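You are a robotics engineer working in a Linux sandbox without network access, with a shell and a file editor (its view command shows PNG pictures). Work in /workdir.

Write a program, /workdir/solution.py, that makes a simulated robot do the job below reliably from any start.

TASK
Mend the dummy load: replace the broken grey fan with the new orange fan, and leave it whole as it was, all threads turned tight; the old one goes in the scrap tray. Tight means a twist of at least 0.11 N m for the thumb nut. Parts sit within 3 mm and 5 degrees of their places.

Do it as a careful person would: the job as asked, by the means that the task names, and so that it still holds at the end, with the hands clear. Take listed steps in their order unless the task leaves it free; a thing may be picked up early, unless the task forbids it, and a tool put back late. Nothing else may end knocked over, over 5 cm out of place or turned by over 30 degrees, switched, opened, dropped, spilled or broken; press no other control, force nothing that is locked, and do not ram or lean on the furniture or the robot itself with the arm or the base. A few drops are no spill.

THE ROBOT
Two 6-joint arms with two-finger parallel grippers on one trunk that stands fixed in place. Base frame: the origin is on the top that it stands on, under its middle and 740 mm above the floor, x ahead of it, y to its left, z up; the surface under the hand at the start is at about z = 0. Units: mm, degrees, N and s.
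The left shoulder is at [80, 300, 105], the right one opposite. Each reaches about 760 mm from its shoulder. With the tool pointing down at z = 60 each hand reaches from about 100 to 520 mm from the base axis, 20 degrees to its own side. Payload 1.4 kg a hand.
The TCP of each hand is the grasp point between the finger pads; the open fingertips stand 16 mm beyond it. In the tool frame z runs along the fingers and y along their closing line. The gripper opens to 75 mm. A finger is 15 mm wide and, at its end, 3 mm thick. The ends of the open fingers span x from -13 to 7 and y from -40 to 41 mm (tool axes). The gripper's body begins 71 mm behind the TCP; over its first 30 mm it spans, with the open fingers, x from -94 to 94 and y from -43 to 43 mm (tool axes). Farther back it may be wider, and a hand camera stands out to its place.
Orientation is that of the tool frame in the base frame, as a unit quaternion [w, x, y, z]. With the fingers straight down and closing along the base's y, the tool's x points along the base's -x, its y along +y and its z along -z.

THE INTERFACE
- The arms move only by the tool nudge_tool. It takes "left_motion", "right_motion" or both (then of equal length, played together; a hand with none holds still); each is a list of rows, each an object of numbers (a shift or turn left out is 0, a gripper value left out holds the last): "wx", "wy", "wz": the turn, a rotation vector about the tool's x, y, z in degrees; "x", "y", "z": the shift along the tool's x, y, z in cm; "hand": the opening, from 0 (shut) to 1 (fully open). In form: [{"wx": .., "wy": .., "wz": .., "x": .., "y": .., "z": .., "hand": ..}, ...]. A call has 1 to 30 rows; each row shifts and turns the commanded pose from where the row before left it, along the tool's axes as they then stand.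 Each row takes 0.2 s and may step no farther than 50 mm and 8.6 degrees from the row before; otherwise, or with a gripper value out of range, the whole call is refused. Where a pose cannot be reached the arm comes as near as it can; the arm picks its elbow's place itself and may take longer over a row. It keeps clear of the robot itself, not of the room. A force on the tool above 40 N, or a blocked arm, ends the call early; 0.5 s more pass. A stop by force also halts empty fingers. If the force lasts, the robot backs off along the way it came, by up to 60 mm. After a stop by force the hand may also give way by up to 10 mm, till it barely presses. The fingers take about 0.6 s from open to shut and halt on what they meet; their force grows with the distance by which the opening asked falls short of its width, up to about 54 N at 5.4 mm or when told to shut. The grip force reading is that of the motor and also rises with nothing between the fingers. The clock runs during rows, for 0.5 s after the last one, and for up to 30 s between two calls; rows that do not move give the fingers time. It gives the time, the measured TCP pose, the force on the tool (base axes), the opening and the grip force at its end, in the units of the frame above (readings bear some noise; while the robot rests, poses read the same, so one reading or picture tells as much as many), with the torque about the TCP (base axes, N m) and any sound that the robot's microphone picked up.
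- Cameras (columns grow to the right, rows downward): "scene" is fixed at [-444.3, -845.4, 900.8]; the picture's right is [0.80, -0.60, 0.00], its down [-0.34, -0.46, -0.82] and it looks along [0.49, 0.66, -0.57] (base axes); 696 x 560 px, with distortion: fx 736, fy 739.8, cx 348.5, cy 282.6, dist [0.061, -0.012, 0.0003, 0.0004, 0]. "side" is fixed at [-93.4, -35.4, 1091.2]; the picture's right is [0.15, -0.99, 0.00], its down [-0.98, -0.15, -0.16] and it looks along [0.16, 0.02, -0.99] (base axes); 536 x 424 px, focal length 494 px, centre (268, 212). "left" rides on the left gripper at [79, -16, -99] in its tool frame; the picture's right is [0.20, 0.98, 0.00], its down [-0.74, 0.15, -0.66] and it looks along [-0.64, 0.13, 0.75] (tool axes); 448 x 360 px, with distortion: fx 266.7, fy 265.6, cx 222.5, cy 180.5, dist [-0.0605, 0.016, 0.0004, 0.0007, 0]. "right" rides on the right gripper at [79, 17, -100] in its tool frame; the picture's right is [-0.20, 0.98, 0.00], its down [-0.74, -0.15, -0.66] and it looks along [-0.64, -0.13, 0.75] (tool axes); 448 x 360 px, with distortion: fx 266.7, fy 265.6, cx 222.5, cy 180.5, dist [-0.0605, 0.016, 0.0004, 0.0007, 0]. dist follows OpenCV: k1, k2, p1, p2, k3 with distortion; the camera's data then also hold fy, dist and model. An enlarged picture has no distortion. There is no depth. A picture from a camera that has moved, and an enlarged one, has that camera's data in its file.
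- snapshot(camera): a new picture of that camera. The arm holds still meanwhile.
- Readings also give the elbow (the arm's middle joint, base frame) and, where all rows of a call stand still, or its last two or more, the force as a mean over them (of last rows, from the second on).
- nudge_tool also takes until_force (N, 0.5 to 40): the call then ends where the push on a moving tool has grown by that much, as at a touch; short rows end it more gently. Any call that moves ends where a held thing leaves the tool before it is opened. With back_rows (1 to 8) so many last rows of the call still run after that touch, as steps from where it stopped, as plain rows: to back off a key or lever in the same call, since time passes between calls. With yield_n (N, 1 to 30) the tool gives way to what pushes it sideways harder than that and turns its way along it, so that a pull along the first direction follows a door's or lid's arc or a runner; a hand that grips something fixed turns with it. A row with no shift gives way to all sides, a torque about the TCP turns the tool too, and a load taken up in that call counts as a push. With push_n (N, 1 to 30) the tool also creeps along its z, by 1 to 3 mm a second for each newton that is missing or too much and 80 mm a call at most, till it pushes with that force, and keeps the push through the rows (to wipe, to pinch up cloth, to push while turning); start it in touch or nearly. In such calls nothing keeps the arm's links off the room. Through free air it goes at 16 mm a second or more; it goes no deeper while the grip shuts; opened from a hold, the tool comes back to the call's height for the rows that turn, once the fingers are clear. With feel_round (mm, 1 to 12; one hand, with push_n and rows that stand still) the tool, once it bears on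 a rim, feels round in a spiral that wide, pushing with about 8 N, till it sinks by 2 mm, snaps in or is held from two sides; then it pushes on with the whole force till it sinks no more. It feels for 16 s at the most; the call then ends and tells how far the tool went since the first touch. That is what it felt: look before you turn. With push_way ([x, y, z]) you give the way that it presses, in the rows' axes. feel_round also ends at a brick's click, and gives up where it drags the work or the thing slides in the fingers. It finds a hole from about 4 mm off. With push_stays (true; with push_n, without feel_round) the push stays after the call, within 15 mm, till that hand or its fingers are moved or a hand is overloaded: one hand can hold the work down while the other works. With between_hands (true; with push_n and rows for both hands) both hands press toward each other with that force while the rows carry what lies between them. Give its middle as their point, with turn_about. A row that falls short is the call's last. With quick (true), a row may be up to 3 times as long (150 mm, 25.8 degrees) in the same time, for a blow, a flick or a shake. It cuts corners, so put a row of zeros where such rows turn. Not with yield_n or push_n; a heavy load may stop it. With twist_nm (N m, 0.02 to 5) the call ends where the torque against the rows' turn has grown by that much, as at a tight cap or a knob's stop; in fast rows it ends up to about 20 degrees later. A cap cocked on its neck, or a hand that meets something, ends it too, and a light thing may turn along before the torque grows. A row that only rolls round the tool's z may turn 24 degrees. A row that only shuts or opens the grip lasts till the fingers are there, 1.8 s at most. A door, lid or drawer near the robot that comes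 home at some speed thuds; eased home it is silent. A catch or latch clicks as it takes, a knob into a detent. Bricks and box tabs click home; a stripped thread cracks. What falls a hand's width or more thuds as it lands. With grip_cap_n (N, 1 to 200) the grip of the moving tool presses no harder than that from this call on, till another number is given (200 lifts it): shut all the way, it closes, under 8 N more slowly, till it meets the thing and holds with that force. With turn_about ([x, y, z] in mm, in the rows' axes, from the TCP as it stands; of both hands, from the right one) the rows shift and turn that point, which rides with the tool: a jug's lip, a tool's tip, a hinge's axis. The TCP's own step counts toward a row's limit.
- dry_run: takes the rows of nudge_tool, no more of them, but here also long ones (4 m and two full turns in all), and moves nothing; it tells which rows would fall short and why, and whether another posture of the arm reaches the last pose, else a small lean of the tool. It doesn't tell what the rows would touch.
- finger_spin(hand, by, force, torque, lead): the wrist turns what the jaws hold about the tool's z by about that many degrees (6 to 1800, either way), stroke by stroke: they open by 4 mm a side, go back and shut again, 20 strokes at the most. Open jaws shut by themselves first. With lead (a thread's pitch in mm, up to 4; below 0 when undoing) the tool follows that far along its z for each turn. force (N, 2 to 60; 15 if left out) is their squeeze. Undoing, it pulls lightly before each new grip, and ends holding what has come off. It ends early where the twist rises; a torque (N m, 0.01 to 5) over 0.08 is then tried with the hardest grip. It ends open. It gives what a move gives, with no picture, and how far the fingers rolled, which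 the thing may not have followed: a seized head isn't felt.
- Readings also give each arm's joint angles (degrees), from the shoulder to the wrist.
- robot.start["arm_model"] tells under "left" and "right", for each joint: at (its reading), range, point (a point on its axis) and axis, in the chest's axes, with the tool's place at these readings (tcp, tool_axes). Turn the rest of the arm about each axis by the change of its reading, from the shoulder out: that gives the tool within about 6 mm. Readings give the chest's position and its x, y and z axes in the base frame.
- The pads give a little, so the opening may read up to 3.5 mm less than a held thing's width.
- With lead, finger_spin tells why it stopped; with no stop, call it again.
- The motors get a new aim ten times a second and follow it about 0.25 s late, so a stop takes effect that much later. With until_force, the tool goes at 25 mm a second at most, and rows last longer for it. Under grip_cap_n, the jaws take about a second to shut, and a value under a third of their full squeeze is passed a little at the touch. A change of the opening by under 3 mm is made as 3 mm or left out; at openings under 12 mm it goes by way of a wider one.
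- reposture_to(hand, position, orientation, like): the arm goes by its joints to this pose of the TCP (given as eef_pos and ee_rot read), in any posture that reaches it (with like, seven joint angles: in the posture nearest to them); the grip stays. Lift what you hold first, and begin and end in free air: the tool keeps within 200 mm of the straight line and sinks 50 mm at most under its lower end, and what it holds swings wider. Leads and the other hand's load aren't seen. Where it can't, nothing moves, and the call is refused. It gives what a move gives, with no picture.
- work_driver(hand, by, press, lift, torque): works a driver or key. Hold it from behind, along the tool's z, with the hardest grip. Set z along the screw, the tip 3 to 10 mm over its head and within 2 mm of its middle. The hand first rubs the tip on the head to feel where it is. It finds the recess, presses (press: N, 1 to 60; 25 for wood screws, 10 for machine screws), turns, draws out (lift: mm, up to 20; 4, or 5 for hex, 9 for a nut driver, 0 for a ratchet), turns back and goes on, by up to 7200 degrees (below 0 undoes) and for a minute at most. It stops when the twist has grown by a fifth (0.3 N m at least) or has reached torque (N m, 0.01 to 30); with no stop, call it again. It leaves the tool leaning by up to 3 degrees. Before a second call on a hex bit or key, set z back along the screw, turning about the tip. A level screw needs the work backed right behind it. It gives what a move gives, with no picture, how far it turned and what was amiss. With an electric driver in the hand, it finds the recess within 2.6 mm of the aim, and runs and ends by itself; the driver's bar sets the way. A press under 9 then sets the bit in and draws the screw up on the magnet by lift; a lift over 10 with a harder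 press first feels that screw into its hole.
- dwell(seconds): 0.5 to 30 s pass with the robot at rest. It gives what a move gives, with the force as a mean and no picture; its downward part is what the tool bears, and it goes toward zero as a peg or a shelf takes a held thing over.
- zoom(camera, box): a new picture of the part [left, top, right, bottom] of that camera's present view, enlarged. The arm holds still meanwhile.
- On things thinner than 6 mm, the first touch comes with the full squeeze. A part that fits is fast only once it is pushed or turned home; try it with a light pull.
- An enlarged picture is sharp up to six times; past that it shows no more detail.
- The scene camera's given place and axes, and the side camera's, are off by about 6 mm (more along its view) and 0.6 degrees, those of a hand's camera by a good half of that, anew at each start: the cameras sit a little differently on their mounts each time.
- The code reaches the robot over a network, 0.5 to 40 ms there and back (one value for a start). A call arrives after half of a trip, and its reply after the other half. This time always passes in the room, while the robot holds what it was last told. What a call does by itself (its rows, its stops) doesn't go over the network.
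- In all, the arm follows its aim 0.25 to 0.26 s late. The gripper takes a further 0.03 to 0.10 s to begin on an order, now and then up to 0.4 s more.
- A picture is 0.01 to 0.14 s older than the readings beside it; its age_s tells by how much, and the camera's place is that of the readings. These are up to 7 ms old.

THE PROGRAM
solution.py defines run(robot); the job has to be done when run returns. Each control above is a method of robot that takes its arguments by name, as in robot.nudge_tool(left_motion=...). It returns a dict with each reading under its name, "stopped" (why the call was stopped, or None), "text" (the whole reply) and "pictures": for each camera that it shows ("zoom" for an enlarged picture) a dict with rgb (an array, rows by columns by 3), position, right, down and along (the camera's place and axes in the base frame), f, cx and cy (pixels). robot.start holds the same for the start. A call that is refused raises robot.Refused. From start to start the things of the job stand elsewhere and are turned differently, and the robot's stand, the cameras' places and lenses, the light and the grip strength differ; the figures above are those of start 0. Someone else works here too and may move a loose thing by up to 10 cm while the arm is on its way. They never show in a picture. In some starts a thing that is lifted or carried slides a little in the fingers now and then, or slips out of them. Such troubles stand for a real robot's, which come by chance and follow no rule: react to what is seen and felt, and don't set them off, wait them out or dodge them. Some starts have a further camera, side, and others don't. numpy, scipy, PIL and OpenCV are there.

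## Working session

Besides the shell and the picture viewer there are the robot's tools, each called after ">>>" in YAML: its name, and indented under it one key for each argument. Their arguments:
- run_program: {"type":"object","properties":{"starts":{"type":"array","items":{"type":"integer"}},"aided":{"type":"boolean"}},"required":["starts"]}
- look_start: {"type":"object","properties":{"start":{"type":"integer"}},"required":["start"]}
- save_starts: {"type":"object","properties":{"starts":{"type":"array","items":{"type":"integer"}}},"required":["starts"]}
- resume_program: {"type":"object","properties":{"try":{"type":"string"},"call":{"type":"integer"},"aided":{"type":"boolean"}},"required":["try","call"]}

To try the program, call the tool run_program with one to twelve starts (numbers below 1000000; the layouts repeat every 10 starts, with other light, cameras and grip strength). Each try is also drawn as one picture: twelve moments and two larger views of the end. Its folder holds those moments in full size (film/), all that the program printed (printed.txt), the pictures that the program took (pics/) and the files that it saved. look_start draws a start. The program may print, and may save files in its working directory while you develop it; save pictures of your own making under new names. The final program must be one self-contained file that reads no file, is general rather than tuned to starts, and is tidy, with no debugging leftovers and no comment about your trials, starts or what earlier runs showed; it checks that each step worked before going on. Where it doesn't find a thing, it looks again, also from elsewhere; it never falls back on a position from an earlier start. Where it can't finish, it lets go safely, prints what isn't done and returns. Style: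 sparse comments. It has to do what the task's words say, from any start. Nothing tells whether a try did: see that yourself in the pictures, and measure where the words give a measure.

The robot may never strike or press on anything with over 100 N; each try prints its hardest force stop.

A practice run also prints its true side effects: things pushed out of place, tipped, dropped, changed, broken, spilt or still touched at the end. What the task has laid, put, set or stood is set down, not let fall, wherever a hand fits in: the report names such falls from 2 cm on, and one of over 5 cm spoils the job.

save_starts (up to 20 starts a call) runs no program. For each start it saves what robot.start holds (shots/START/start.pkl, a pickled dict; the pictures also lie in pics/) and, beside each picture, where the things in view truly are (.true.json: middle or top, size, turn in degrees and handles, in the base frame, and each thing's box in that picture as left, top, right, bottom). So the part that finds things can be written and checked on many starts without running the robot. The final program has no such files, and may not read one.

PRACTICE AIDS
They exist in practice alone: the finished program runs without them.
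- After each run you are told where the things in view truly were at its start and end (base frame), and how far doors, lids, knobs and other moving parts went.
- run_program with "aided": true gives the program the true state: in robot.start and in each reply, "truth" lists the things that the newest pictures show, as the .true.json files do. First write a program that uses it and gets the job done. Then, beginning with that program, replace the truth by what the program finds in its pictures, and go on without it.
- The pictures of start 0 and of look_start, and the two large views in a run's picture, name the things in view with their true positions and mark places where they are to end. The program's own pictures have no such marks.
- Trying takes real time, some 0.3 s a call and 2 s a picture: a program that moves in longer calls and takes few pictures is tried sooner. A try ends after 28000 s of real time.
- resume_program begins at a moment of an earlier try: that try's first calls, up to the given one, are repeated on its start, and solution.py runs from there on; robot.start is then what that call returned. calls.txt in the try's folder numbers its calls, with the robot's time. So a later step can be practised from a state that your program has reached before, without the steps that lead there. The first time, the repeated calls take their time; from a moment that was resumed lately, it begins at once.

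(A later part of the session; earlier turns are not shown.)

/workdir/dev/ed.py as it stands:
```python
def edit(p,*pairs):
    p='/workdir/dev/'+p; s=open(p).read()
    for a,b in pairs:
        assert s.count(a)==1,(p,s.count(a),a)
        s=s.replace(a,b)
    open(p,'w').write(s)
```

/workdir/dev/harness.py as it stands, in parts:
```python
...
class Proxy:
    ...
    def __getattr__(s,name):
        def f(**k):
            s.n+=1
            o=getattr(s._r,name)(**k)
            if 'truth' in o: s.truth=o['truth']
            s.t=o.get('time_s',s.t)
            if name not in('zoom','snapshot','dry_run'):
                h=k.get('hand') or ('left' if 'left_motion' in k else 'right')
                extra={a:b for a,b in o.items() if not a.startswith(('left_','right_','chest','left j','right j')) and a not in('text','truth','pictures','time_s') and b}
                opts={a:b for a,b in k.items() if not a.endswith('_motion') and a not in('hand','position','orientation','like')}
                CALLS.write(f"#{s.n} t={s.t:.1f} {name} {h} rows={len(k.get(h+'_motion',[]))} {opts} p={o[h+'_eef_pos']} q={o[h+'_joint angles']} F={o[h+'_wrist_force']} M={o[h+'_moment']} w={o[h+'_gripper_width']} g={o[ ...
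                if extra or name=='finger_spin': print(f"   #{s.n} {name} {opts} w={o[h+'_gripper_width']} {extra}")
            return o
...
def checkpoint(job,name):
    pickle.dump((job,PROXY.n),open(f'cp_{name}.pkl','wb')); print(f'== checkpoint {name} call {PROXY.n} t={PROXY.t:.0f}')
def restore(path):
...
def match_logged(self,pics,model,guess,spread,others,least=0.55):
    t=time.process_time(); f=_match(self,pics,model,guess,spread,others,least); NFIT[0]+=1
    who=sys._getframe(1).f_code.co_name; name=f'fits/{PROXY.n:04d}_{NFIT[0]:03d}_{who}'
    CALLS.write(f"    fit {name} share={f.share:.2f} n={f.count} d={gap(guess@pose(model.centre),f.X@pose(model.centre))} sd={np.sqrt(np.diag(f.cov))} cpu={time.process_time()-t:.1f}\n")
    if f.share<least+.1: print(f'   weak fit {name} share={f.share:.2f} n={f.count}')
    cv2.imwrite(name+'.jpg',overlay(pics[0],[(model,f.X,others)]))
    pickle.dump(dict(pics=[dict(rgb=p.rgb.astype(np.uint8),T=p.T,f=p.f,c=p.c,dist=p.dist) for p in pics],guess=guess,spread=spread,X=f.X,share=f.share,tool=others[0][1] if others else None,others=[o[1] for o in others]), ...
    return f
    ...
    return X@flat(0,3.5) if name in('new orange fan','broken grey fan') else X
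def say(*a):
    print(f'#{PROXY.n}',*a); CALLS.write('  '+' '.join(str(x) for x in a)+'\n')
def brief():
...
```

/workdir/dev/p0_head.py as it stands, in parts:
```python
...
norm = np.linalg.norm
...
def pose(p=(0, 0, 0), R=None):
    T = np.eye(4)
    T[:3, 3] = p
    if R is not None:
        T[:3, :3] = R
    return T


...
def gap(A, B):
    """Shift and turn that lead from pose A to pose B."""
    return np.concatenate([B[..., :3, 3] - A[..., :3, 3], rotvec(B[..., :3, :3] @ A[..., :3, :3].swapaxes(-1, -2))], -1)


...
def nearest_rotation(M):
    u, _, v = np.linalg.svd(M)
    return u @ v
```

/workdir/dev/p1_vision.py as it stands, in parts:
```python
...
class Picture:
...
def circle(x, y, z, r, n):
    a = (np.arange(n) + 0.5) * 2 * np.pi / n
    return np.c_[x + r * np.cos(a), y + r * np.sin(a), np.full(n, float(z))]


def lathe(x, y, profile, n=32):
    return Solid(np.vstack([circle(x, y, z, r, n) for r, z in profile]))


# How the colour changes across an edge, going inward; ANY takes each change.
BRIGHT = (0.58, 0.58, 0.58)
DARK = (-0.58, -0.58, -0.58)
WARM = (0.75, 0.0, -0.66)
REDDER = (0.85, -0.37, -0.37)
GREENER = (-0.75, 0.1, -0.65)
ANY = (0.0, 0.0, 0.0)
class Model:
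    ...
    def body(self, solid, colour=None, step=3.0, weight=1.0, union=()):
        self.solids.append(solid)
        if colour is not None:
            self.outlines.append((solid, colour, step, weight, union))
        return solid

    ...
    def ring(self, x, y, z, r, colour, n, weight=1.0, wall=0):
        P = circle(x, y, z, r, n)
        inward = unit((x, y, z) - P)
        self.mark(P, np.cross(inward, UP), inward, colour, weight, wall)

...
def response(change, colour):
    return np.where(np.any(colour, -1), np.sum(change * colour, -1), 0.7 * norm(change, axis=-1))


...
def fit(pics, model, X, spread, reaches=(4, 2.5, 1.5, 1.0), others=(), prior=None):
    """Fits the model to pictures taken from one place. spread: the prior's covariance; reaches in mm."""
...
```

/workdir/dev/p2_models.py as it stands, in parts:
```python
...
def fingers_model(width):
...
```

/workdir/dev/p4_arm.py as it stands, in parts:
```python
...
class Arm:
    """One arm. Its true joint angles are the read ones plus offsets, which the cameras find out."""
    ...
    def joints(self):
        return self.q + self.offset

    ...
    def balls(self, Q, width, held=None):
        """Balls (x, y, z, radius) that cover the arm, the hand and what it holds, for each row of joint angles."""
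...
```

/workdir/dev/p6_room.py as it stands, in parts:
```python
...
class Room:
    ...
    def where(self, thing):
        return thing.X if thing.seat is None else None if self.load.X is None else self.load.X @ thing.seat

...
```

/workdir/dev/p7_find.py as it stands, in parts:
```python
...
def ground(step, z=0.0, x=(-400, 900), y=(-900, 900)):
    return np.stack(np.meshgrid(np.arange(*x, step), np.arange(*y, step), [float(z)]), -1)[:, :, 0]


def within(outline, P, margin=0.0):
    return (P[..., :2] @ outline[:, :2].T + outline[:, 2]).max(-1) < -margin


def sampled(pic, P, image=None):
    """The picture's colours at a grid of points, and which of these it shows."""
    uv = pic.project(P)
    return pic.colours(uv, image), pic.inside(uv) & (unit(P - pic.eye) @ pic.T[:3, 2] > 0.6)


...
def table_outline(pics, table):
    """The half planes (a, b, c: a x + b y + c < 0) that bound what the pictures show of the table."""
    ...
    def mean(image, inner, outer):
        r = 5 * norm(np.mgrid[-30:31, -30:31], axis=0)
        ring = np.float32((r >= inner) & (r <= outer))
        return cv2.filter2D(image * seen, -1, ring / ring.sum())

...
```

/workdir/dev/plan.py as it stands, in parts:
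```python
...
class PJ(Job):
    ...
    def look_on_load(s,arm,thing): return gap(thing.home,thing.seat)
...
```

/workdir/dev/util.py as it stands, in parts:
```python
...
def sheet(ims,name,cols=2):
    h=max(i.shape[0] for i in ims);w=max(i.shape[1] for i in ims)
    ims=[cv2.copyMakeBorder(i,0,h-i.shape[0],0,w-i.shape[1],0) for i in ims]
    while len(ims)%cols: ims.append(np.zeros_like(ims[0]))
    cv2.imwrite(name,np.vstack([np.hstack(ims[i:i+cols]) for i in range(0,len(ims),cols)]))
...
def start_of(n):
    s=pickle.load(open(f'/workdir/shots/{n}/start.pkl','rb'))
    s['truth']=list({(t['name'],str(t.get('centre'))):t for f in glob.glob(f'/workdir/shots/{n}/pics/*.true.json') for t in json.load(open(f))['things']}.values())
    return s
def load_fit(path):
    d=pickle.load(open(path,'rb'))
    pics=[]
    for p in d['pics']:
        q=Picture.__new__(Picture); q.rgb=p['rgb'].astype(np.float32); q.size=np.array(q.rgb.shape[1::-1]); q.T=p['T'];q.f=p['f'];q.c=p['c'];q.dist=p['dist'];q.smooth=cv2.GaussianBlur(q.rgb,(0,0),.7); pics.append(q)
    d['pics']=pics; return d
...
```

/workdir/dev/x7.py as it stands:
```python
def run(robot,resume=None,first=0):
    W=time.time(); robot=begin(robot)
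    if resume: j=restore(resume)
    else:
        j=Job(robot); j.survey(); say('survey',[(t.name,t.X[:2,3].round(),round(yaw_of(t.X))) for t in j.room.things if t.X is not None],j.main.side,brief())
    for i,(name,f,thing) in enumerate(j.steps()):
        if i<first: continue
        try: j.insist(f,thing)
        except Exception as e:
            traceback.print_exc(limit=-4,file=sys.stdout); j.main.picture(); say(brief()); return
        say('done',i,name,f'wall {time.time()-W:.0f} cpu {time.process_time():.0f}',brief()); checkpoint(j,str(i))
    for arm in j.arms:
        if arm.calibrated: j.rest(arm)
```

View /workdir/v/a.png

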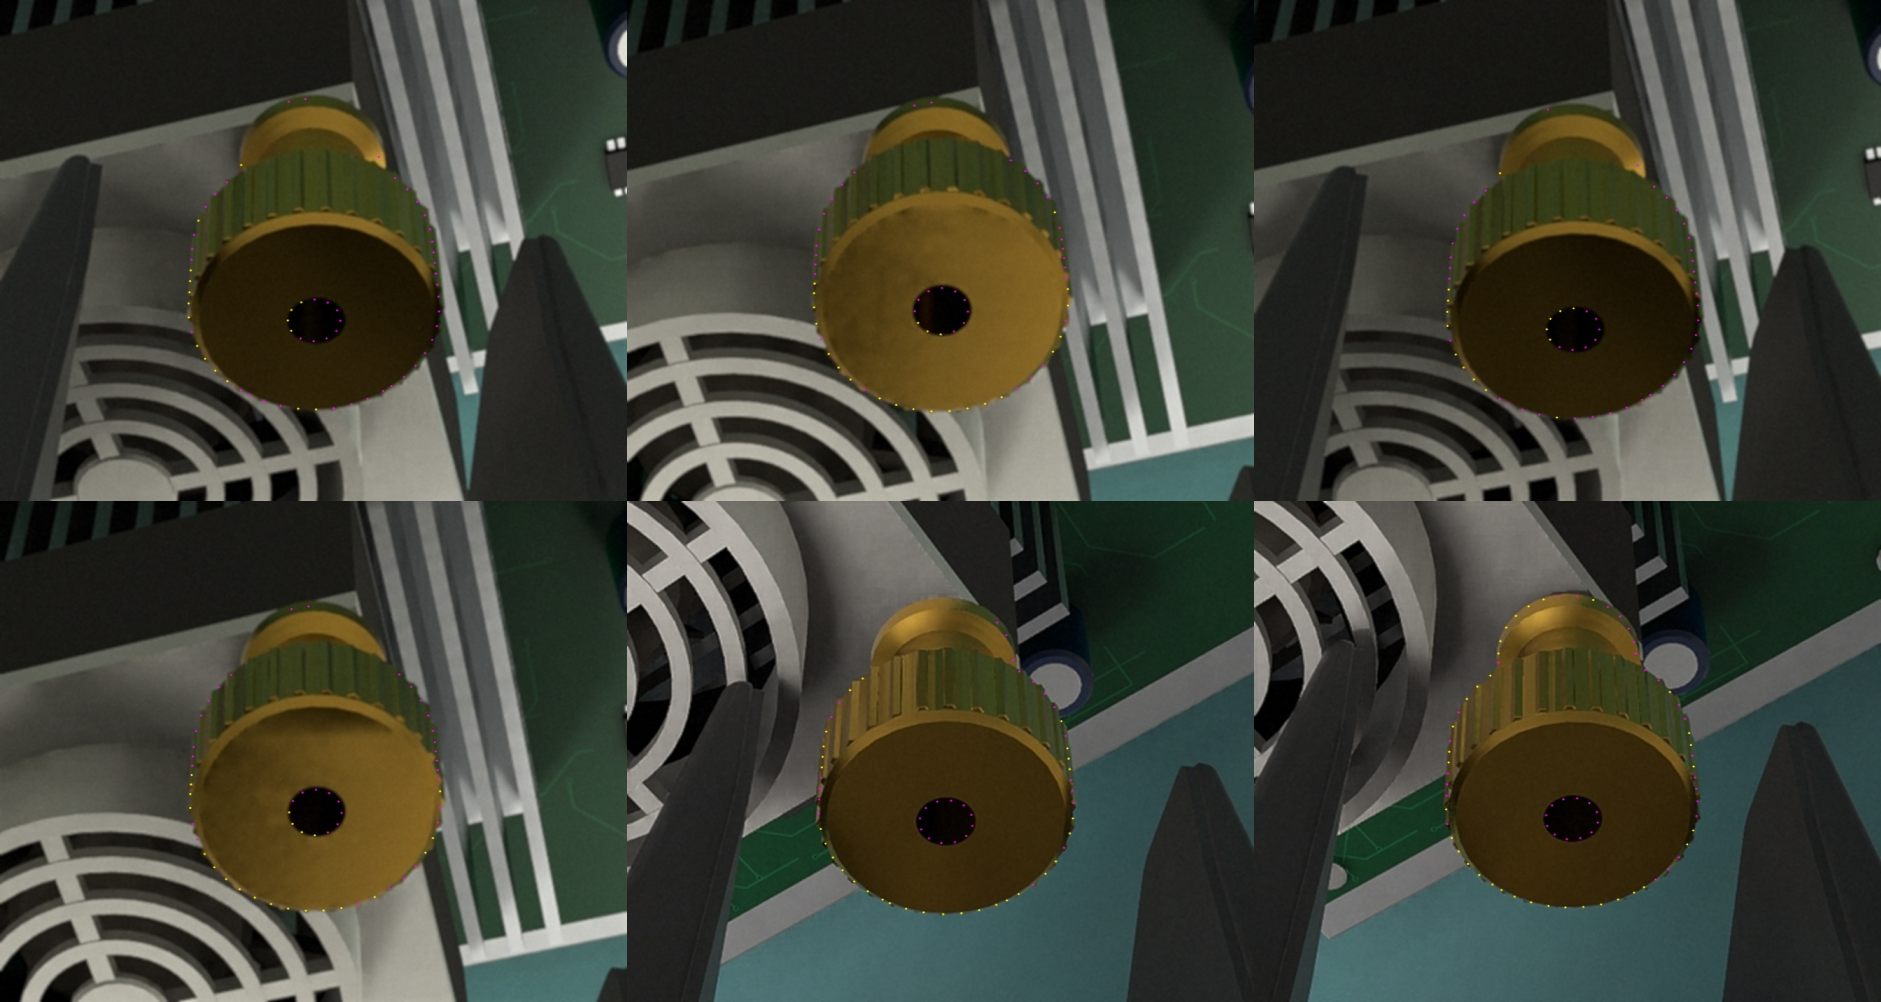

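```bash
cd /workdir; python3 - <<'E'
import sys; sys.path.insert(0,'/workdir/dev')
from ed import edit
edit('p1_vision.py',("    return np.where(np.any(colour, -1), np.sum(change * colour, -1), 0.7 * norm(change, axis=-1))","    return np.sum(change * colour, -1) + 0.7 * (1 - norm(colour, axis=-1)).clip(0) * norm(change, axis=-1)"),
("# How the colour changes across an edge, going inward; ANY takes each change.","# How the colour changes across an edge, going inward; the shorter the vector, the more any change will do."),
("REDDER =","BRASSY = (0.45, 0.0, -0.4)\nREDDER ="))
edit('harness.py',("h=k.get('hand') or ('left' if 'left_motion' in k else 'right')","h=s.h=k.get('hand') or ('left' if 'left_motion' in k else 'right' if 'right_motion' in k else s.h)"),("s.n=0;","s.n=0; s.h='left';"),
("and a not in('text','truth','pictures','time_s') and b}","and a not in('text','truth','pictures','time_s','stops so far') and not a.startswith('stopped ') and b}"),
("    print(f'#{PROXY.n}',*a); CALLS","    print(f'#{PROXY.n}',*(a[:2] if a[0]=='TROUBLE' else a)) if a[0] not in QUIET else 0; CALLS"),
("def say(","QUIET=('identify','nut','pull','alike','hover','at 5','aligned','lowered','down','pushed','mounted','twist','bare','done')\ndef say("),
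("    if f.share<least+.1: print(f'   weak fit {name} share={f.share:.2f} n={f.count}')\n",""),
("print(f'== checkpoint {name} call {PROXY.n} t={PROXY.t:.0f}')","print(f'== cp {name} #{PROXY.n} t={PROXY.t:.0f}',end=' ')"))
E
cat > dev/t.py <<'E'
import re
for run in ('016_start23','016_start28'):
    calls={}
    for l in open(f'runs/{run}/calls.txt'): calls[int(l.split()[0])]=l.split()[-1]
    fs=sorted(glob.glob(f'runs/{run}/pics/*_zoom.json'))[:45]
    P=[json.load(open(f)) for f in fs]
    T=[pose(p['position'],nearest_rotation(np.array([p['right'],p['down'],p['along']]).T)) for p in P]
    print(run,' '.join('%.2f/%.2f'%(norm(gap(a,b)[:3]),norm(gap(a,b)[3:])) for a,b in zip(T,T[1:]) if norm(gap(a,b)[:3])<3))
D=[load_fit(f) for f in sorted(glob.glob('runs/016_start*/fits/*look_on_load.pkl')+glob.glob('runs/014_start18/fits/*look_on_load.pkl'))]
D=[d for d in D if d['share']>.35]; print(len(D)); D=D[::2]
def nut(r=10.1,c=.7,ch=1,top=9.3,hole=2.1,foot=6.2,fh=3.5,low=14.3):
    m = Model((0, 0, 18))
    pieces = [lathe(0, 0, ((r-c, low), (r, low+.7), (r, 24-ch), (r-c, 24)), 48),
              lathe(0, 0, ((4.5, 2), (4.5, 14.3))), lathe(0, 0, ((foot, 0), (foot, fh), (4.5, 5.5)))]
    for s in pieces: m.body(s, BRASSY, 1.5, 1.0, pieces)
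    m.ring(0, 0, 24, hole, DARK, 12)
    m.ring(0, 0, 24, top, ANY, 32)
    return m
def score(**k):
    M=nut(**k); out=[]
    for d in D:
        o=[(fingers_model(35),d['others'][0])]
        f=fit(d['pics'],M,d['X'],d['spread'],(1,.6,.5),o,d['guess']); out.append(f.share)
    return np.mean(out),np.min(out)
k=dict(r=10.1,c=.7,ch=1,top=9.3,hole=2.1,foot=6.2,fh=3.5,low=14.3); best=score(**k); print(best)
for rnd in range(2):
  for key,st in dict(top=.15,hole=.1,r=.08,c=.2,ch=.25,foot=.15,fh=.5,low=.4).items():
    for sg in (1,-1):
        while True:
            k2={**k,key:k[key]+sg*st}; s=score(**k2)
            if s[0]>best[0]+.002: k,best=k2,s
            else: break
print(k,best)
E
time dev/mk dev/t.py
```

```text
016_start23 0.00/0.00 0.10/0.06 0.10/0.01 0.14/0.01 0.14/0.01 0.14/0.01 0.10/0.01 0.10/0.01 0.10/0.08 0.10/0.01 0.14/0.01 0.10/0.01 0.14/0.01 2.29/0.22 0.32/0.15 0.00/0.00 1.51/0.23 0.14/0.07 0.14/0.01 0.14/0.01 0.10/0.01 0.14/0.01 0.10/0.01 0.14/0.01 1.40/0.25 0.10/0.08 0.14/0.01 0.10/0.01 0.14/0.01 0.10/0.01 0.14/0.01 0.10/0.01 1.68/0.14 0.17/0.01 0.00/0.00
016_start28 0.00/0.00 0.00/0.00 0.10/0.02 0.10/0.02 0.10/0.02 0.00/0.06 0.10/0.01 0.14/0.01 0.22/0.12 0.14/0.02 0.24/0.01 0.10/0.01 0.14/0.01 0.10/0.01 0.14/0.01 0.24/0.11 0.14/0.01 0.14/0.02 0.10/0.01 0.14/0.01 0.10/0.01 0.10/0.01 2.53/0.28 0.14/0.08 0.17/0.01 0.10/0.02 0.14/0.01 0.10/0.01 0.10/0.02 0.14/0.01 1.35/0.08 0.22/0.06 0.00/0.01 0.14/0.01 0.17/0.01 0.10/0.01 0.10/0.01 0.32/0.03
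36
(np.float64(0.7859492246578894), np.float64(0.7320005660257823))
{'r': 10.18, 'c': 0.8999999999999999, 'ch': 1.25, 'top': 9.3, 'hole': 2.3000000000000003, 'foot': 6.500000000000001, 'fh': 3.5, 'low': 14.3} (np.float64(0.8972234392289073), np.float64(0.8631619044583461))
real	0m7.623s
user	0m7.672s
sys	0m0.089s
```

```bash
cd /workdir; grep -h "right" runs/016_start23/moves.txt | grep -v dwell | cut -c1-220 | head -8; grep -h "right" runs/016_start25/moves.txt | grep -v dwell | cut -c1-330| head -6; cat > dev/t.py <<'E'
ims=[]
class R:
    def __init__(s,st): s.start=st
for n in (3,4,5,7,2,0):
    s=start_of(n); pics=[Picture(s['pictures'][k]) for k in('scene','side')]
    P=ground(4,0,(-400,900),(-800,900)); im=np.zeros(P.shape[:2]+(3,),np.float32)
    for p in pics:
        c,seen=sampled(p,P); im[seen]=c[seen]
    o=table_outline(pics,np.array([70.,110,110])); im=im[:,:,::-1].astype(np.uint8).copy()
    edge=within(o,P)^within(o,P,5); im[edge]=(0,255,255)
    for side in('left','right'):
        a=Arm(R(s),side); B,r=a.balls(a.joints[None],75)
        for b,q in zip(B[0],r): cv2.circle(im,(int((b[0]+400)/4),int((b[1]+800)/4)),int(q/4),(0,0,255),1)
    ims.append(cv2.resize(im[::-1],None,fx=1.3,fy=1.3))
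sheet(ims,'v/a.png',3)
E
dev/mk dev/t.py
```

```text
#184 t=209.9 reposture_to right rows=0 {} p=[301.7, -243.0, 180.4] q=[9.9, -21.5, 0.0, 111.5, 60.7, 87.6, 10.1] F=[1.0, -1.0, -0.3] M=[-0.03, 0.02, -0.02] w=75.0 g=0.2 {}
#185 t=211.9 nudge_tool right rows=11 {} p=[253.9, -308.8, 179.5] q=[-7.6, -16.2, 0.0, 105.2, 79.8, 84.4, 1.0] F=[-2.0, 4.1, -0.4] M=[-0.17, -0.16, -0.02] w=75.0 g=0.0 {'stopped': 'stopped in row 8 (right hand): the arm 
#221 t=266.0 reposture_to right rows=0 {} p=[256.2, -303.4, 179.2] q=[-6.7, -16.1, 0.0, 105.3, 79.4, 83.6, 1.5] F=[-0.1, 0.6, 1.1] M=[0.02, 0.0, 0.04] w=75.0 g=0.0 {'stops so far': 1}
#222 t=271.5 nudge_tool right rows=25 {} p=[109.9, -116.1, 153.0] q=[84.9, -11.5, 0.0, 108.6, 83.3, 89.9, -49.9] F=[0.8, -1.6, -0.2] M=[0.03, 0.01, -0.05] w=75.0 g=0.0 {'stops so far': 1}
#227 t=282.4 nudge_tool right rows=29 {} p=[236.7, -311.8, 162.1] q=[-1.5, -8.9, 0.0, 104.7, 86.2, 90.3, -8.4] F=[-0.9, 0.2, -0.2] M=[0.02, 0.04, -0.01] w=75.0 g=0.0 {'stopped': 'stopped in row 25 (right hand): the arm w
#143 t=196.2 reposture_to right rows=0 {} p=[301.4, -243.1, 179.4] q=[9.8, -21.3, 0.0, 111.5, 60.8, 87.5, 10.2] F=[0.5, 0.3, -0.4] M=[0.05, -0.01, 0.01] w=75.0 g=0.0 {}
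#144 t=198.9 nudge_tool right rows=11 {} p=[296.2, -191.1, 153.3] q=[17.2, 3.2, 0.0, 94.9, 82.2, 90.3, 52.5] F=[-2.7, -1.5, -2.6] M=[0.03, -0.03, 0.04] w=75.0 g=0.1 {}
#157 t=218.5 nudge_tool right rows=30 {} p=[199.4, -193.9, 145.9] q=[49.5, -16.8, 0.0, 114.0, 83.1, 89.6, -60.3] F=[-0.8, -1.6, -1.4] M=[0.04, -0.01, 0.01] w=75.0 g=0.0 {}
#158 t=221.6 nudge_tool right rows=13 {} p=[107.5, -116.3, 155.9] q=[78.6, -8.6, 0.0, 105.4, 83.0, 89.3, -16.1] F=[1.4, 1.7, 2.0] M=[-0.03, 0.05, 0.0] w=75.0 g=0.0 {}
#167 t=233.5 nudge_tool right rows=30 {} p=[232.4, -250.5, 149.3] q=[27.9, -14.5, 0.0, 111.9, 83.4, 90.5, -54.0] F=[-2.0, -0.1, -2.2] M=[0.01, -0.05, 0.0] w=75.0 g=0.0 {}
#168 t=237.9 nudge_tool right rows=27 {} p=[224.8, -323.9, 161.7] q=[-3.9, -10.7, 0.0, 106.5, 87.1, 90.5, -14.5] F=[-0.7, 0.6, -1.0] M=[0.03, 0.03, 0.02] w=75.0 g=0.0 {'stopped': 'stopped in row 20 (right hand): the arm was blocked (forearm on something outside); the commanded pose is now the measured one', 'stops so far': 1, 's
```

View /workdir/v/a.png

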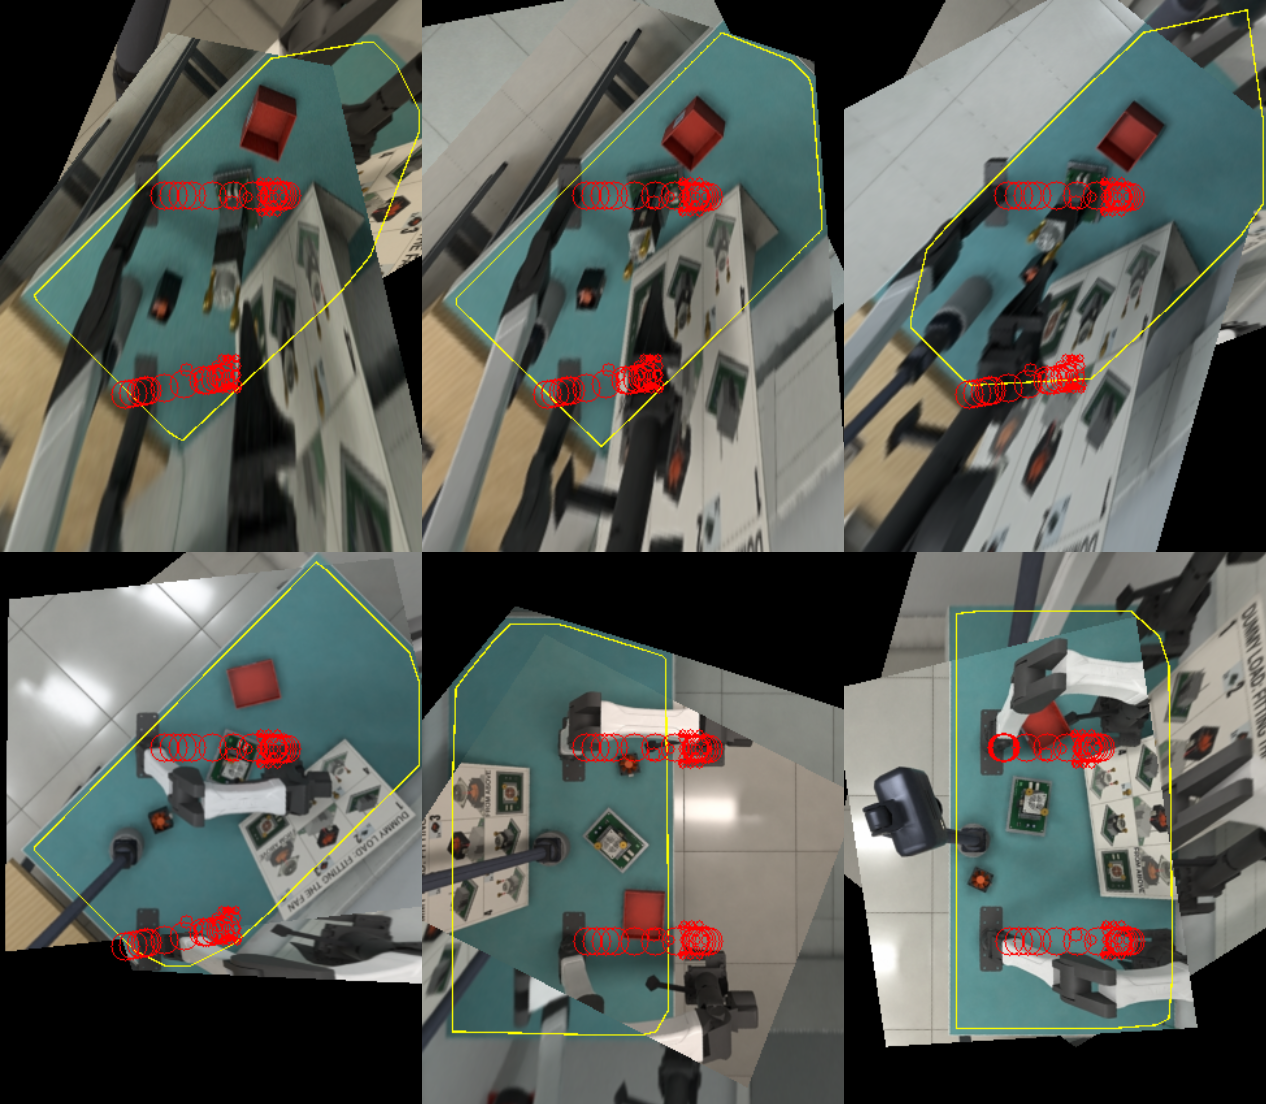

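```bash
cd /workdir/dev && wc -l p*.py harness.py x7.py && cat p0_head.py p1_vision.py
```

```text
  103 p0_head.py
  292 p1_vision.py
  108 p2_models.py
   64 p3_chain.py
  215 p4_arm.py
   85 p5_world.py
  170 p6_room.py
  118 p7_find.py
  606 p8_job.py
   71 plan.py
   67 harness.py
   13 x7.py
 1912 total
"""Replaces the fan of the dummy load.

The fixed cameras tell roughly where things are. Every grasp and every fit is then guided by the hand's
camera: edge models of the parts are fitted to its pictures, which gives their poses relative to the fingers.
Lengths are in mm, angles in degrees, poses are 4x4 matrices in the base frame.
"""
import itertools

import cv2
import numpy as np
from scipy.spatial import ConvexHull
from scipy.spatial.transform import Rotation

norm = np.linalg.norm
UP = np.array([0.0, 0.0, 1.0])


class Trouble(Exception):
    pass


class NoWay(Trouble):
    pass


class Lost(Trouble):
    def __init__(self, thing):
        super().__init__(f"the {thing.name} is not where it was")
        self.thing = thing


# ---------------------------------------------------------------- geometry

def rot(w):
    return cv2.Rodrigues(np.radians(np.asarray(w, float)))[0]


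def rotvec(R):
    return np.degrees(Rotation.from_matrix(R[..., :3, :3]).as_rotvec())


def pose(p=(0, 0, 0), R=None):
    T = np.eye(4)
    T[:3, 3] = p
    if R is not None:
        T[:3, :3] = R
    return T


def flat(x, y, z=0.0, yaw=0.0):
    return pose((x, y, z), rot((0, 0, yaw)))


def down(x, y, z, yaw=0.0):
    return pose((x, y, z), rot((0, 0, yaw)) @ np.diag([-1.0, 1.0, -1.0]))


def inv(T):
    return pose(-T[:3, :3].T @ T[:3, 3], T[:3, :3].T)


def apply(T, P):
    return np.asarray(P, float) @ T[:3, :3].T + T[:3, 3]


def shifted(T, d):
    return pose(d) @ T


def raised(T, z):
    return shifted(T, (0, 0, z))


def turned(T, w, about):
    R = rot(w)
    return pose(about - R @ about, R) @ T


def gap(A, B):
    """Shift and turn that lead from pose A to pose B."""
    return np.concatenate([B[..., :3, 3] - A[..., :3, 3], rotvec(B[..., :3, :3] @ A[..., :3, :3].swapaxes(-1, -2))], -1)


def yaw_of(T):
    return np.degrees(np.arctan2(T[1, 0] - T[0, 1], T[0, 0] + T[1, 1]))


def tilt_of(T):
    return np.degrees(np.arccos(np.clip(T[2, 2], -1, 1)))


def wrap(a, period=360.0):
    return (a + period / 2) % period - period / 2


def unit(v):
    return v / np.maximum(norm(v, axis=-1, keepdims=True), 1e-9)


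def nearest_rotation(M):
    u, _, v = np.linalg.svd(M)
    return u @ v


# ---------------------------------------------------------------- pictures and edge models

class Picture:
    def __init__(self, data):
        self.rgb = np.asarray(data["rgb"], np.float32)
        self.size = np.array(self.rgb.shape[1::-1])
        axes = np.array([data["right"], data["down"], data["along"]]).T
        self.T = pose(data["position"], nearest_rotation(axes))
        self.f = np.array([data["f"], data.get("fy", data["f"])])
        self.c = np.array([data["cx"], data["cy"]]) - 0.5
        self.dist = np.array(data.get("dist", np.zeros(5)), float)
        self.smooth = cv2.GaussianBlur(self.rgb, (0, 0), 0.7)

    @property
    def eye(self):
        return self.T[:3, 3]

    def depth(self, P):
        return (P - self.eye) @ self.T[:3, 2]

    def project(self, P):
        Q = (np.asarray(P, float) - self.eye) @ self.T[:3, :3]
        x, y = np.moveaxis(np.clip(Q[..., :2] / np.maximum(Q[..., 2:], 1.0), -3, 3), -1, 0)
        k1, k2, p1, p2, k3 = self.dist
        r2 = np.minimum(x * x + y * y, 2.0)
        k = 1 + r2 * (k1 + r2 * (k2 + r2 * k3))
        return np.stack([x * k + 2 * p1 * x * y + p2 * (r2 + 2 * x * x),
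                         y * k + 2 * p2 * x * y + p1 * (r2 + 2 * y * y)], -1) * self.f + self.c

    def ray(self, uv):
        q = ((np.asarray(uv, float) - self.c) / self.f).reshape(-1, 1, 2)
        q = cv2.undistortPoints(q, np.eye(3), self.dist).reshape(-1, 2)
        return unit(np.c_[q, np.ones(len(q))] @ self.T[:3, :3].T).reshape(np.shape(uv)[:-1] + (3,))

    def at_height(self, uv, z):
        d = self.ray(uv)
        return self.eye + d * (z - self.eye[2]) / np.minimum(d[..., 2:], -1e-3)

    def inside(self, uv, margin=2):
        return np.all((uv >= margin) & (uv <= self.size - 1 - margin), -1)

    def colours(self, uv, image=None):
        m = np.asarray(uv, np.float32).reshape(len(uv), -1, 2)
        image = self.smooth if image is None else image
        out = cv2.remap(image, m, None, cv2.INTER_LINEAR, borderMode=cv2.BORDER_REPLICATE)
        return out.reshape(np.shape(uv)[:-1] + image.shape[2:])


class Solid:
    """A convex body, given by its corner points."""

    def __init__(self, points):
        self.points = np.asarray(points, float)
        self.planes = np.unique(ConvexHull(self.points).equations.round(5), axis=0)

    def crossed(self, eye, P, far=1.0, grow=0.0):
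        """Which of the sight lines from eye to P (up to far times that length) pass through the body."""
        slope = (P - eye) @ self.planes[:, :3].T
        slope[np.abs(slope) < 1e-9] = 1e-9
        t = (grow - self.planes[:, 3] - self.planes[:, :3] @ eye) / slope
        enter = np.where(slope < 0, t, 0).max(1)
        return enter < np.minimum(np.where(slope > 0, t, np.inf).min(1), far)

    def outline(self, eye, step):
        """Points on the silhouette, with its direction and the way inward."""
        middle = self.points.mean(0)
        w = unit(middle - eye)
        u = unit(np.cross(w, (0.31, 0.83, 0.46)))
        d = self.points - eye
        flatten = np.c_[d @ u, d @ np.cross(w, u)] / np.maximum(d @ w, 1.0)[:, None]
        a = self.points[cv2.convexHull((1000 * flatten).astype(np.float32), returnPoints=False)[:, 0]]
        e = np.roll(a, -1, 0) - a
        length = np.maximum(norm(e, axis=1), 1e-9)
        end = np.cumsum(length)
        s = np.arange(step / 2, end[-1], step)
        i = np.searchsorted(end, s)
        P = a[i] + e[i] * (1 - (end[i] - s) / length[i])[:, None]
        return P, unit(e[i]), unit(middle - P)


def box(x, y, z):
    return Solid(list(itertools.product(x, y, z)))


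def circle(x, y, z, r, n):
    a = (np.arange(n) + 0.5) * 2 * np.pi / n
    return np.c_[x + r * np.cos(a), y + r * np.sin(a), np.full(n, float(z))]


def lathe(x, y, profile, n=32):
    return Solid(np.vstack([circle(x, y, z, r, n) for r, z in profile]))


# How the colour changes across an edge, going inward; the shorter the vector, the more any change will do.
BRIGHT = (0.58, 0.58, 0.58)
DARK = (-0.58, -0.58, -0.58)
WARM = (0.75, 0.0, -0.66)
BRASSY = (0.45, 0.0, -0.4)
REDDER = (0.85, -0.37, -0.37)
GREENER = (-0.75, 0.1, -0.65)
ANY = (0.0, 0.0, 0.0)


class Model:
    def __init__(self, centre=(0, 0, 0)):
        self.centre = np.array(centre, float)
        self.solids, self.outlines, self.see_through = [], [], []
        self.marks = np.zeros((0, 16))

    @property
    def points(self):
        return np.vstack([s.points for s in self.solids])

    def body(self, solid, colour=None, step=3.0, weight=1.0, union=()):
        self.solids.append(solid)
        if colour is not None:
            self.outlines.append((solid, colour, step, weight, union))
        return solid

    def mark(self, P, along, inward, colour, weight=1.0, wall=0):
        """wall: 1 or -1 where a wall below the edge faces inward or outward; the edge counts while that is hidden."""
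        columns = [np.broadcast_to(v, P.shape) for v in (P, along, inward, colour)]
        self.marks = np.vstack([self.marks, np.c_[np.hstack(columns), np.full(len(P), weight), wall * columns[2]]])

    def line(self, a, b, inward, colour, step=3.0, weight=1.0, wall=0):
        a, b = np.array(a, float), np.array(b, float)
        n = max(1, round(norm(b - a) / step))
        self.mark(a + np.outer((np.arange(n) + 0.5) / n, b - a), unit(b - a), inward, colour, weight, wall)

    def rectangle(self, x, y, z, colour, step=3.0, weight=1.0, wall=0):
        for i, sign in ((0, 1), (1, -1)):
            self.line((x[0], y[i], z), (x[1], y[i], z), (0, sign, 0), colour, step, weight, wall)
            self.line((x[i], y[0], z), (x[i], y[1], z), (sign, 0, 0), colour, step, weight, wall)

    def ring(self, x, y, z, r, colour, n, weight=1.0, wall=0):
        P = circle(x, y, z, r, n)
        inward = unit((x, y, z) - P)
        self.mark(P, np.cross(inward, UP), inward, colour, weight, wall)

    def plus(self, other, T):
        """This model with another one standing at T."""
        both = Model(self.centre)
        moved = {s: Solid(apply(T, s.points)) for s in other.solids}
        both.solids = self.solids + list(moved.values())
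        both.see_through = self.see_through + [moved[s] for s in other.see_through]
        both.outlines = self.outlines + [(moved[s], c, step, w, [moved[u] for u in union])
                                         for s, c, step, w, union in other.outlines]
        m, R = other.marks, T[:3, :3].T
        both.marks = np.vstack([self.marks, np.c_[apply(T, m[:, :3]), m[:, 3:6] @ R, m[:, 6:9] @ R, m[:, 9:13],
                                                 m[:, 13:] @ R]])
        return both

    def edges(self, X, eye, others=()):
        """The edge points that are in sight: place, direction, way inward, colour change, weight."""
        e = apply(inv(X), eye)
        rows = [self.marks[np.sum(self.marks[:, 13:] * unit(e - self.marks[:, :3]), 1) < 0.05, :13]]
        for solid, colour, step, weight, union in self.outlines:
            P, along, inward = solid.outline(e, step)
            free = np.ones(len(P), bool)
            for s in union:
                if s is not solid:
                    free &= ~s.crossed(e, P, np.inf, 0.3)
            rows.append(np.c_[P, along, inward, np.tile((*colour, weight), (len(P), 1))][free])
        E = np.vstack(rows)
        for s in self.solids:
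            hidden = s.crossed(e, E[:, :3], 1.0, -0.25)
            if s in self.see_through:
                hidden &= (E[:, :3] @ s.planes[:, :3].T + s.planes[:, 3]).max(1) > -0.2
            E = E[~hidden]
        for model, Y in others:
            Z = inv(Y) @ X
            for s in model.solids:
                E = E[~s.crossed(apply(Z, e), apply(Z, E[:, :3]), 1.0, 1.0)]
        return E


def in_picture(pic, E, X, margin=2):
    """The edge points that lie in the picture, their pixels and their inward normals there."""
    P = apply(X, E[:, :3])
    uv = pic.project(P)
    t = pic.project(P + 0.2 * E[:, 3:6] @ X[:3, :3].T) - uv
    n = unit(t[:, ::-1] * (1, -1))
    n *= np.where(np.sum(n * (pic.project(P + 0.2 * E[:, 6:9] @ X[:3, :3].T) - uv), 1) < 0, -1, 1)[:, None]
    keep = pic.inside(uv, margin) & (pic.depth(P) > 20) & (norm(t, axis=1) * pic.depth(P) > 0.03 * pic.f[0])
    return E[keep], uv[keep], n[keep]


def response(change, colour):
    return np.sum(change * colour, -1) + 0.7 * (1 - norm(colour, axis=-1)).clip(0) * norm(change, axis=-1)


def find_edges(pic, E, uv, n, reach):
    """Seeks each edge along its normal: how far off it lies, and how clear it is (0 to 1)."""
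    s = np.arange(-np.ceil(reach) - 2, np.ceil(reach) + 2.1, 0.5)
    line = uv[:, None] + s[:, None] * n[:, None]
    side = (n[:, ::-1] * (1, -1))[:, None]
    profile = sum(pic.colours(line + k * side) for k in (-1.2, 0, 1.2)) / 3
    r = response(profile[:, 4:] - profile[:, :-4], E[:, None, 9:12])
    s = s[2:-2]
    peak = (r[:, 1:-1] >= r[:, :-2]) & (r[:, 1:-1] > r[:, 2:])
    merit = np.where(peak, np.sqrt(np.maximum(r[:, 1:-1], 0)) * np.exp(-0.7 * (s[1:-1] / reach) ** 2), 0)
    i, k = np.arange(len(E)), merit.argmax(1) + 1
    a, b, c = r[i, k - 1], r[i, k], r[i, k + 1]
    offset = s[k] + 0.25 * np.clip((a - c) / np.minimum(a - 2 * b + c, -1e-6), -2, 2)
    return offset, np.where(merit.max(1) > 0, np.clip((b - 3.0) / 12.0, 0, 1), 0)


class Fit:
    """A model's pose X, the share of its edges that were found there, and the covariance of shift and turn."""

    def __init__(self, X, share=0.0, count=0, cov=None):
        self.X, self.share, self.count = X, share, count
        self.cov = np.eye(6) * 1e4 if cov is None else cov


def fit(pics, model, X, spread, reaches=(4, 2.5, 1.5, 1.0), others=(), prior=None):
    """Fits the model to pictures taken from one place. spread: the prior's covariance; reaches in mm."""
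    prior = X if prior is None else prior
    prior_info = np.linalg.inv(spread if np.ndim(spread) == 2 else np.diag(np.square(spread)))
    at = pose(model.centre)
    for reach in reaches:
        seen = model.edges(X, pics[0].eye, others)
        scale = max(pics[0].depth(apply(X, model.centre)), 50.0)
        found = []
        for pic in pics:
            E, uv, n = in_picture(pic, seen, X)
            if len(E):
                px = max(reach * pic.f[0] / scale, 1.5)
                offset, clear = find_edges(pic, E, uv, n, px)
                found.append((pic, E, uv + offset[:, None] * n, n, clear, px))
        count = sum(len(f[1]) for f in found)
        if count < 8:
            return Fit(X)
        for _ in range(4):
            H, g = prior_info.copy(), prior_info @ gap(X @ at, prior @ at)
            centre, good, total = apply(X, model.centre), 0.0, 0.0
            for pic, E, target, n, clear, px in found:
                P = apply(X, E[:, :3])
                uv = pic.project(P)
                G = np.stack([np.sum((pic.project(P + 0.1 * d) - uv) * n, 1) * 10 for d in np.eye(3)], 1)
                J = np.c_[G, np.radians(np.cross(P - centre, G))]
                r = np.sum((target - uv) * n, 1)
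                fine = np.hypot(0.5, 0.12 * pic.f[0] / scale)
                sigma = max(fine, 0.25 * px)
                w = 0.5 * E[:, 12] * clear / (1 + (r / sigma) ** 2) ** 2 / sigma ** 2
                H += (J.T * w) @ J
                g += (J.T * w) @ r
                good += np.sum(E[:, 12] * np.minimum(2 * clear, 1) * np.exp(-0.25 * (r / fine) ** 2))
                total += E[:, 12].sum()
            d = np.linalg.solve(H, g)
            X = shifted(turned(X, d[3:], centre), d[:3])
    return Fit(X, good / total, count, np.linalg.inv(H))


def sweep(pic, model, poses, radius, others=(), keep=3):
    """Slides the model, in each of the poses, over the picture by up to radius (mm); gives the best matches."""
    scale = pic.f[0] / max(pic.depth(apply(poses[0], model.centre)), 50.0)
    step = max(1.0, 0.8 * scale, radius * scale / 20)
    image = cv2.GaussianBlur(pic.rgb, (0, 0), 0.8 * step)
    gx, gy = (cv2.Sobel(image, cv2.CV_32F, *d, scale=step / 4) for d in ((1, 0), (0, 1)))
    gradient = np.concatenate([gx, gy], 2)
    k = int(radius * scale / step)
    grid = np.stack(np.meshgrid(np.arange(-k, k + 1), np.arange(-k, k + 1)), -1) * step
    matches = []
    for X in poses:
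        E, uv, n = in_picture(pic, model.edges(X, pic.eye, others), X, -radius * scale / 2)
        if len(E) < 8:
            continue
        pick = np.linspace(0, len(E) - 1, min(len(E), 260)).astype(int)
        E, uv, n = E[pick], uv[pick], n[pick].astype(np.float32)
        at = np.rint(uv[:, None] + grid.reshape(1, -1, 2)).astype(int)
        ok = pic.inside(at, 1)
        G = gradient[np.clip(at[..., 1], 0, pic.size[1] - 1), np.clip(at[..., 0], 0, pic.size[0] - 1)]
        nx, ny = n[:, :1, None], n[:, 1:, None]
        across = response(G[..., :3] * nx + G[..., 3:] * ny, E[:, None, 9:12].astype(np.float32))
        along = norm(G[..., 3:] * nx - G[..., :3] * ny, axis=-1)
        r = np.clip((across - 0.7 * along) / 14, 0, 1) * ok
        score = (E[:, 12] @ r / (0.7 * E[:, 12] @ ok + 0.3 * E[:, 12].sum())).reshape(grid.shape[:2]).astype(np.float32)
        peaks = np.argwhere(score >= cv2.dilate(score, np.ones((5, 5))))
        middle = uv.mean(0)
        for i, j in sorted(peaks, key=lambda p: -score[tuple(p)])[:keep]:
            matches.append((score[i, j], X, middle, middle + grid[i, j]))
    best = []
    for score, X, a, b in sorted(matches, key=lambda m: -m[0]):
        Y = turned(X, np.degrees(np.cross(pic.ray(a), pic.ray(b))), pic.eye)
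        if all(norm(gap(Y, Z) / (4, 4, 4, 8, 8, 8)) > 1 for Z in best):
            best.append(Y)
        if len(best) == keep:
            break
    return best
```

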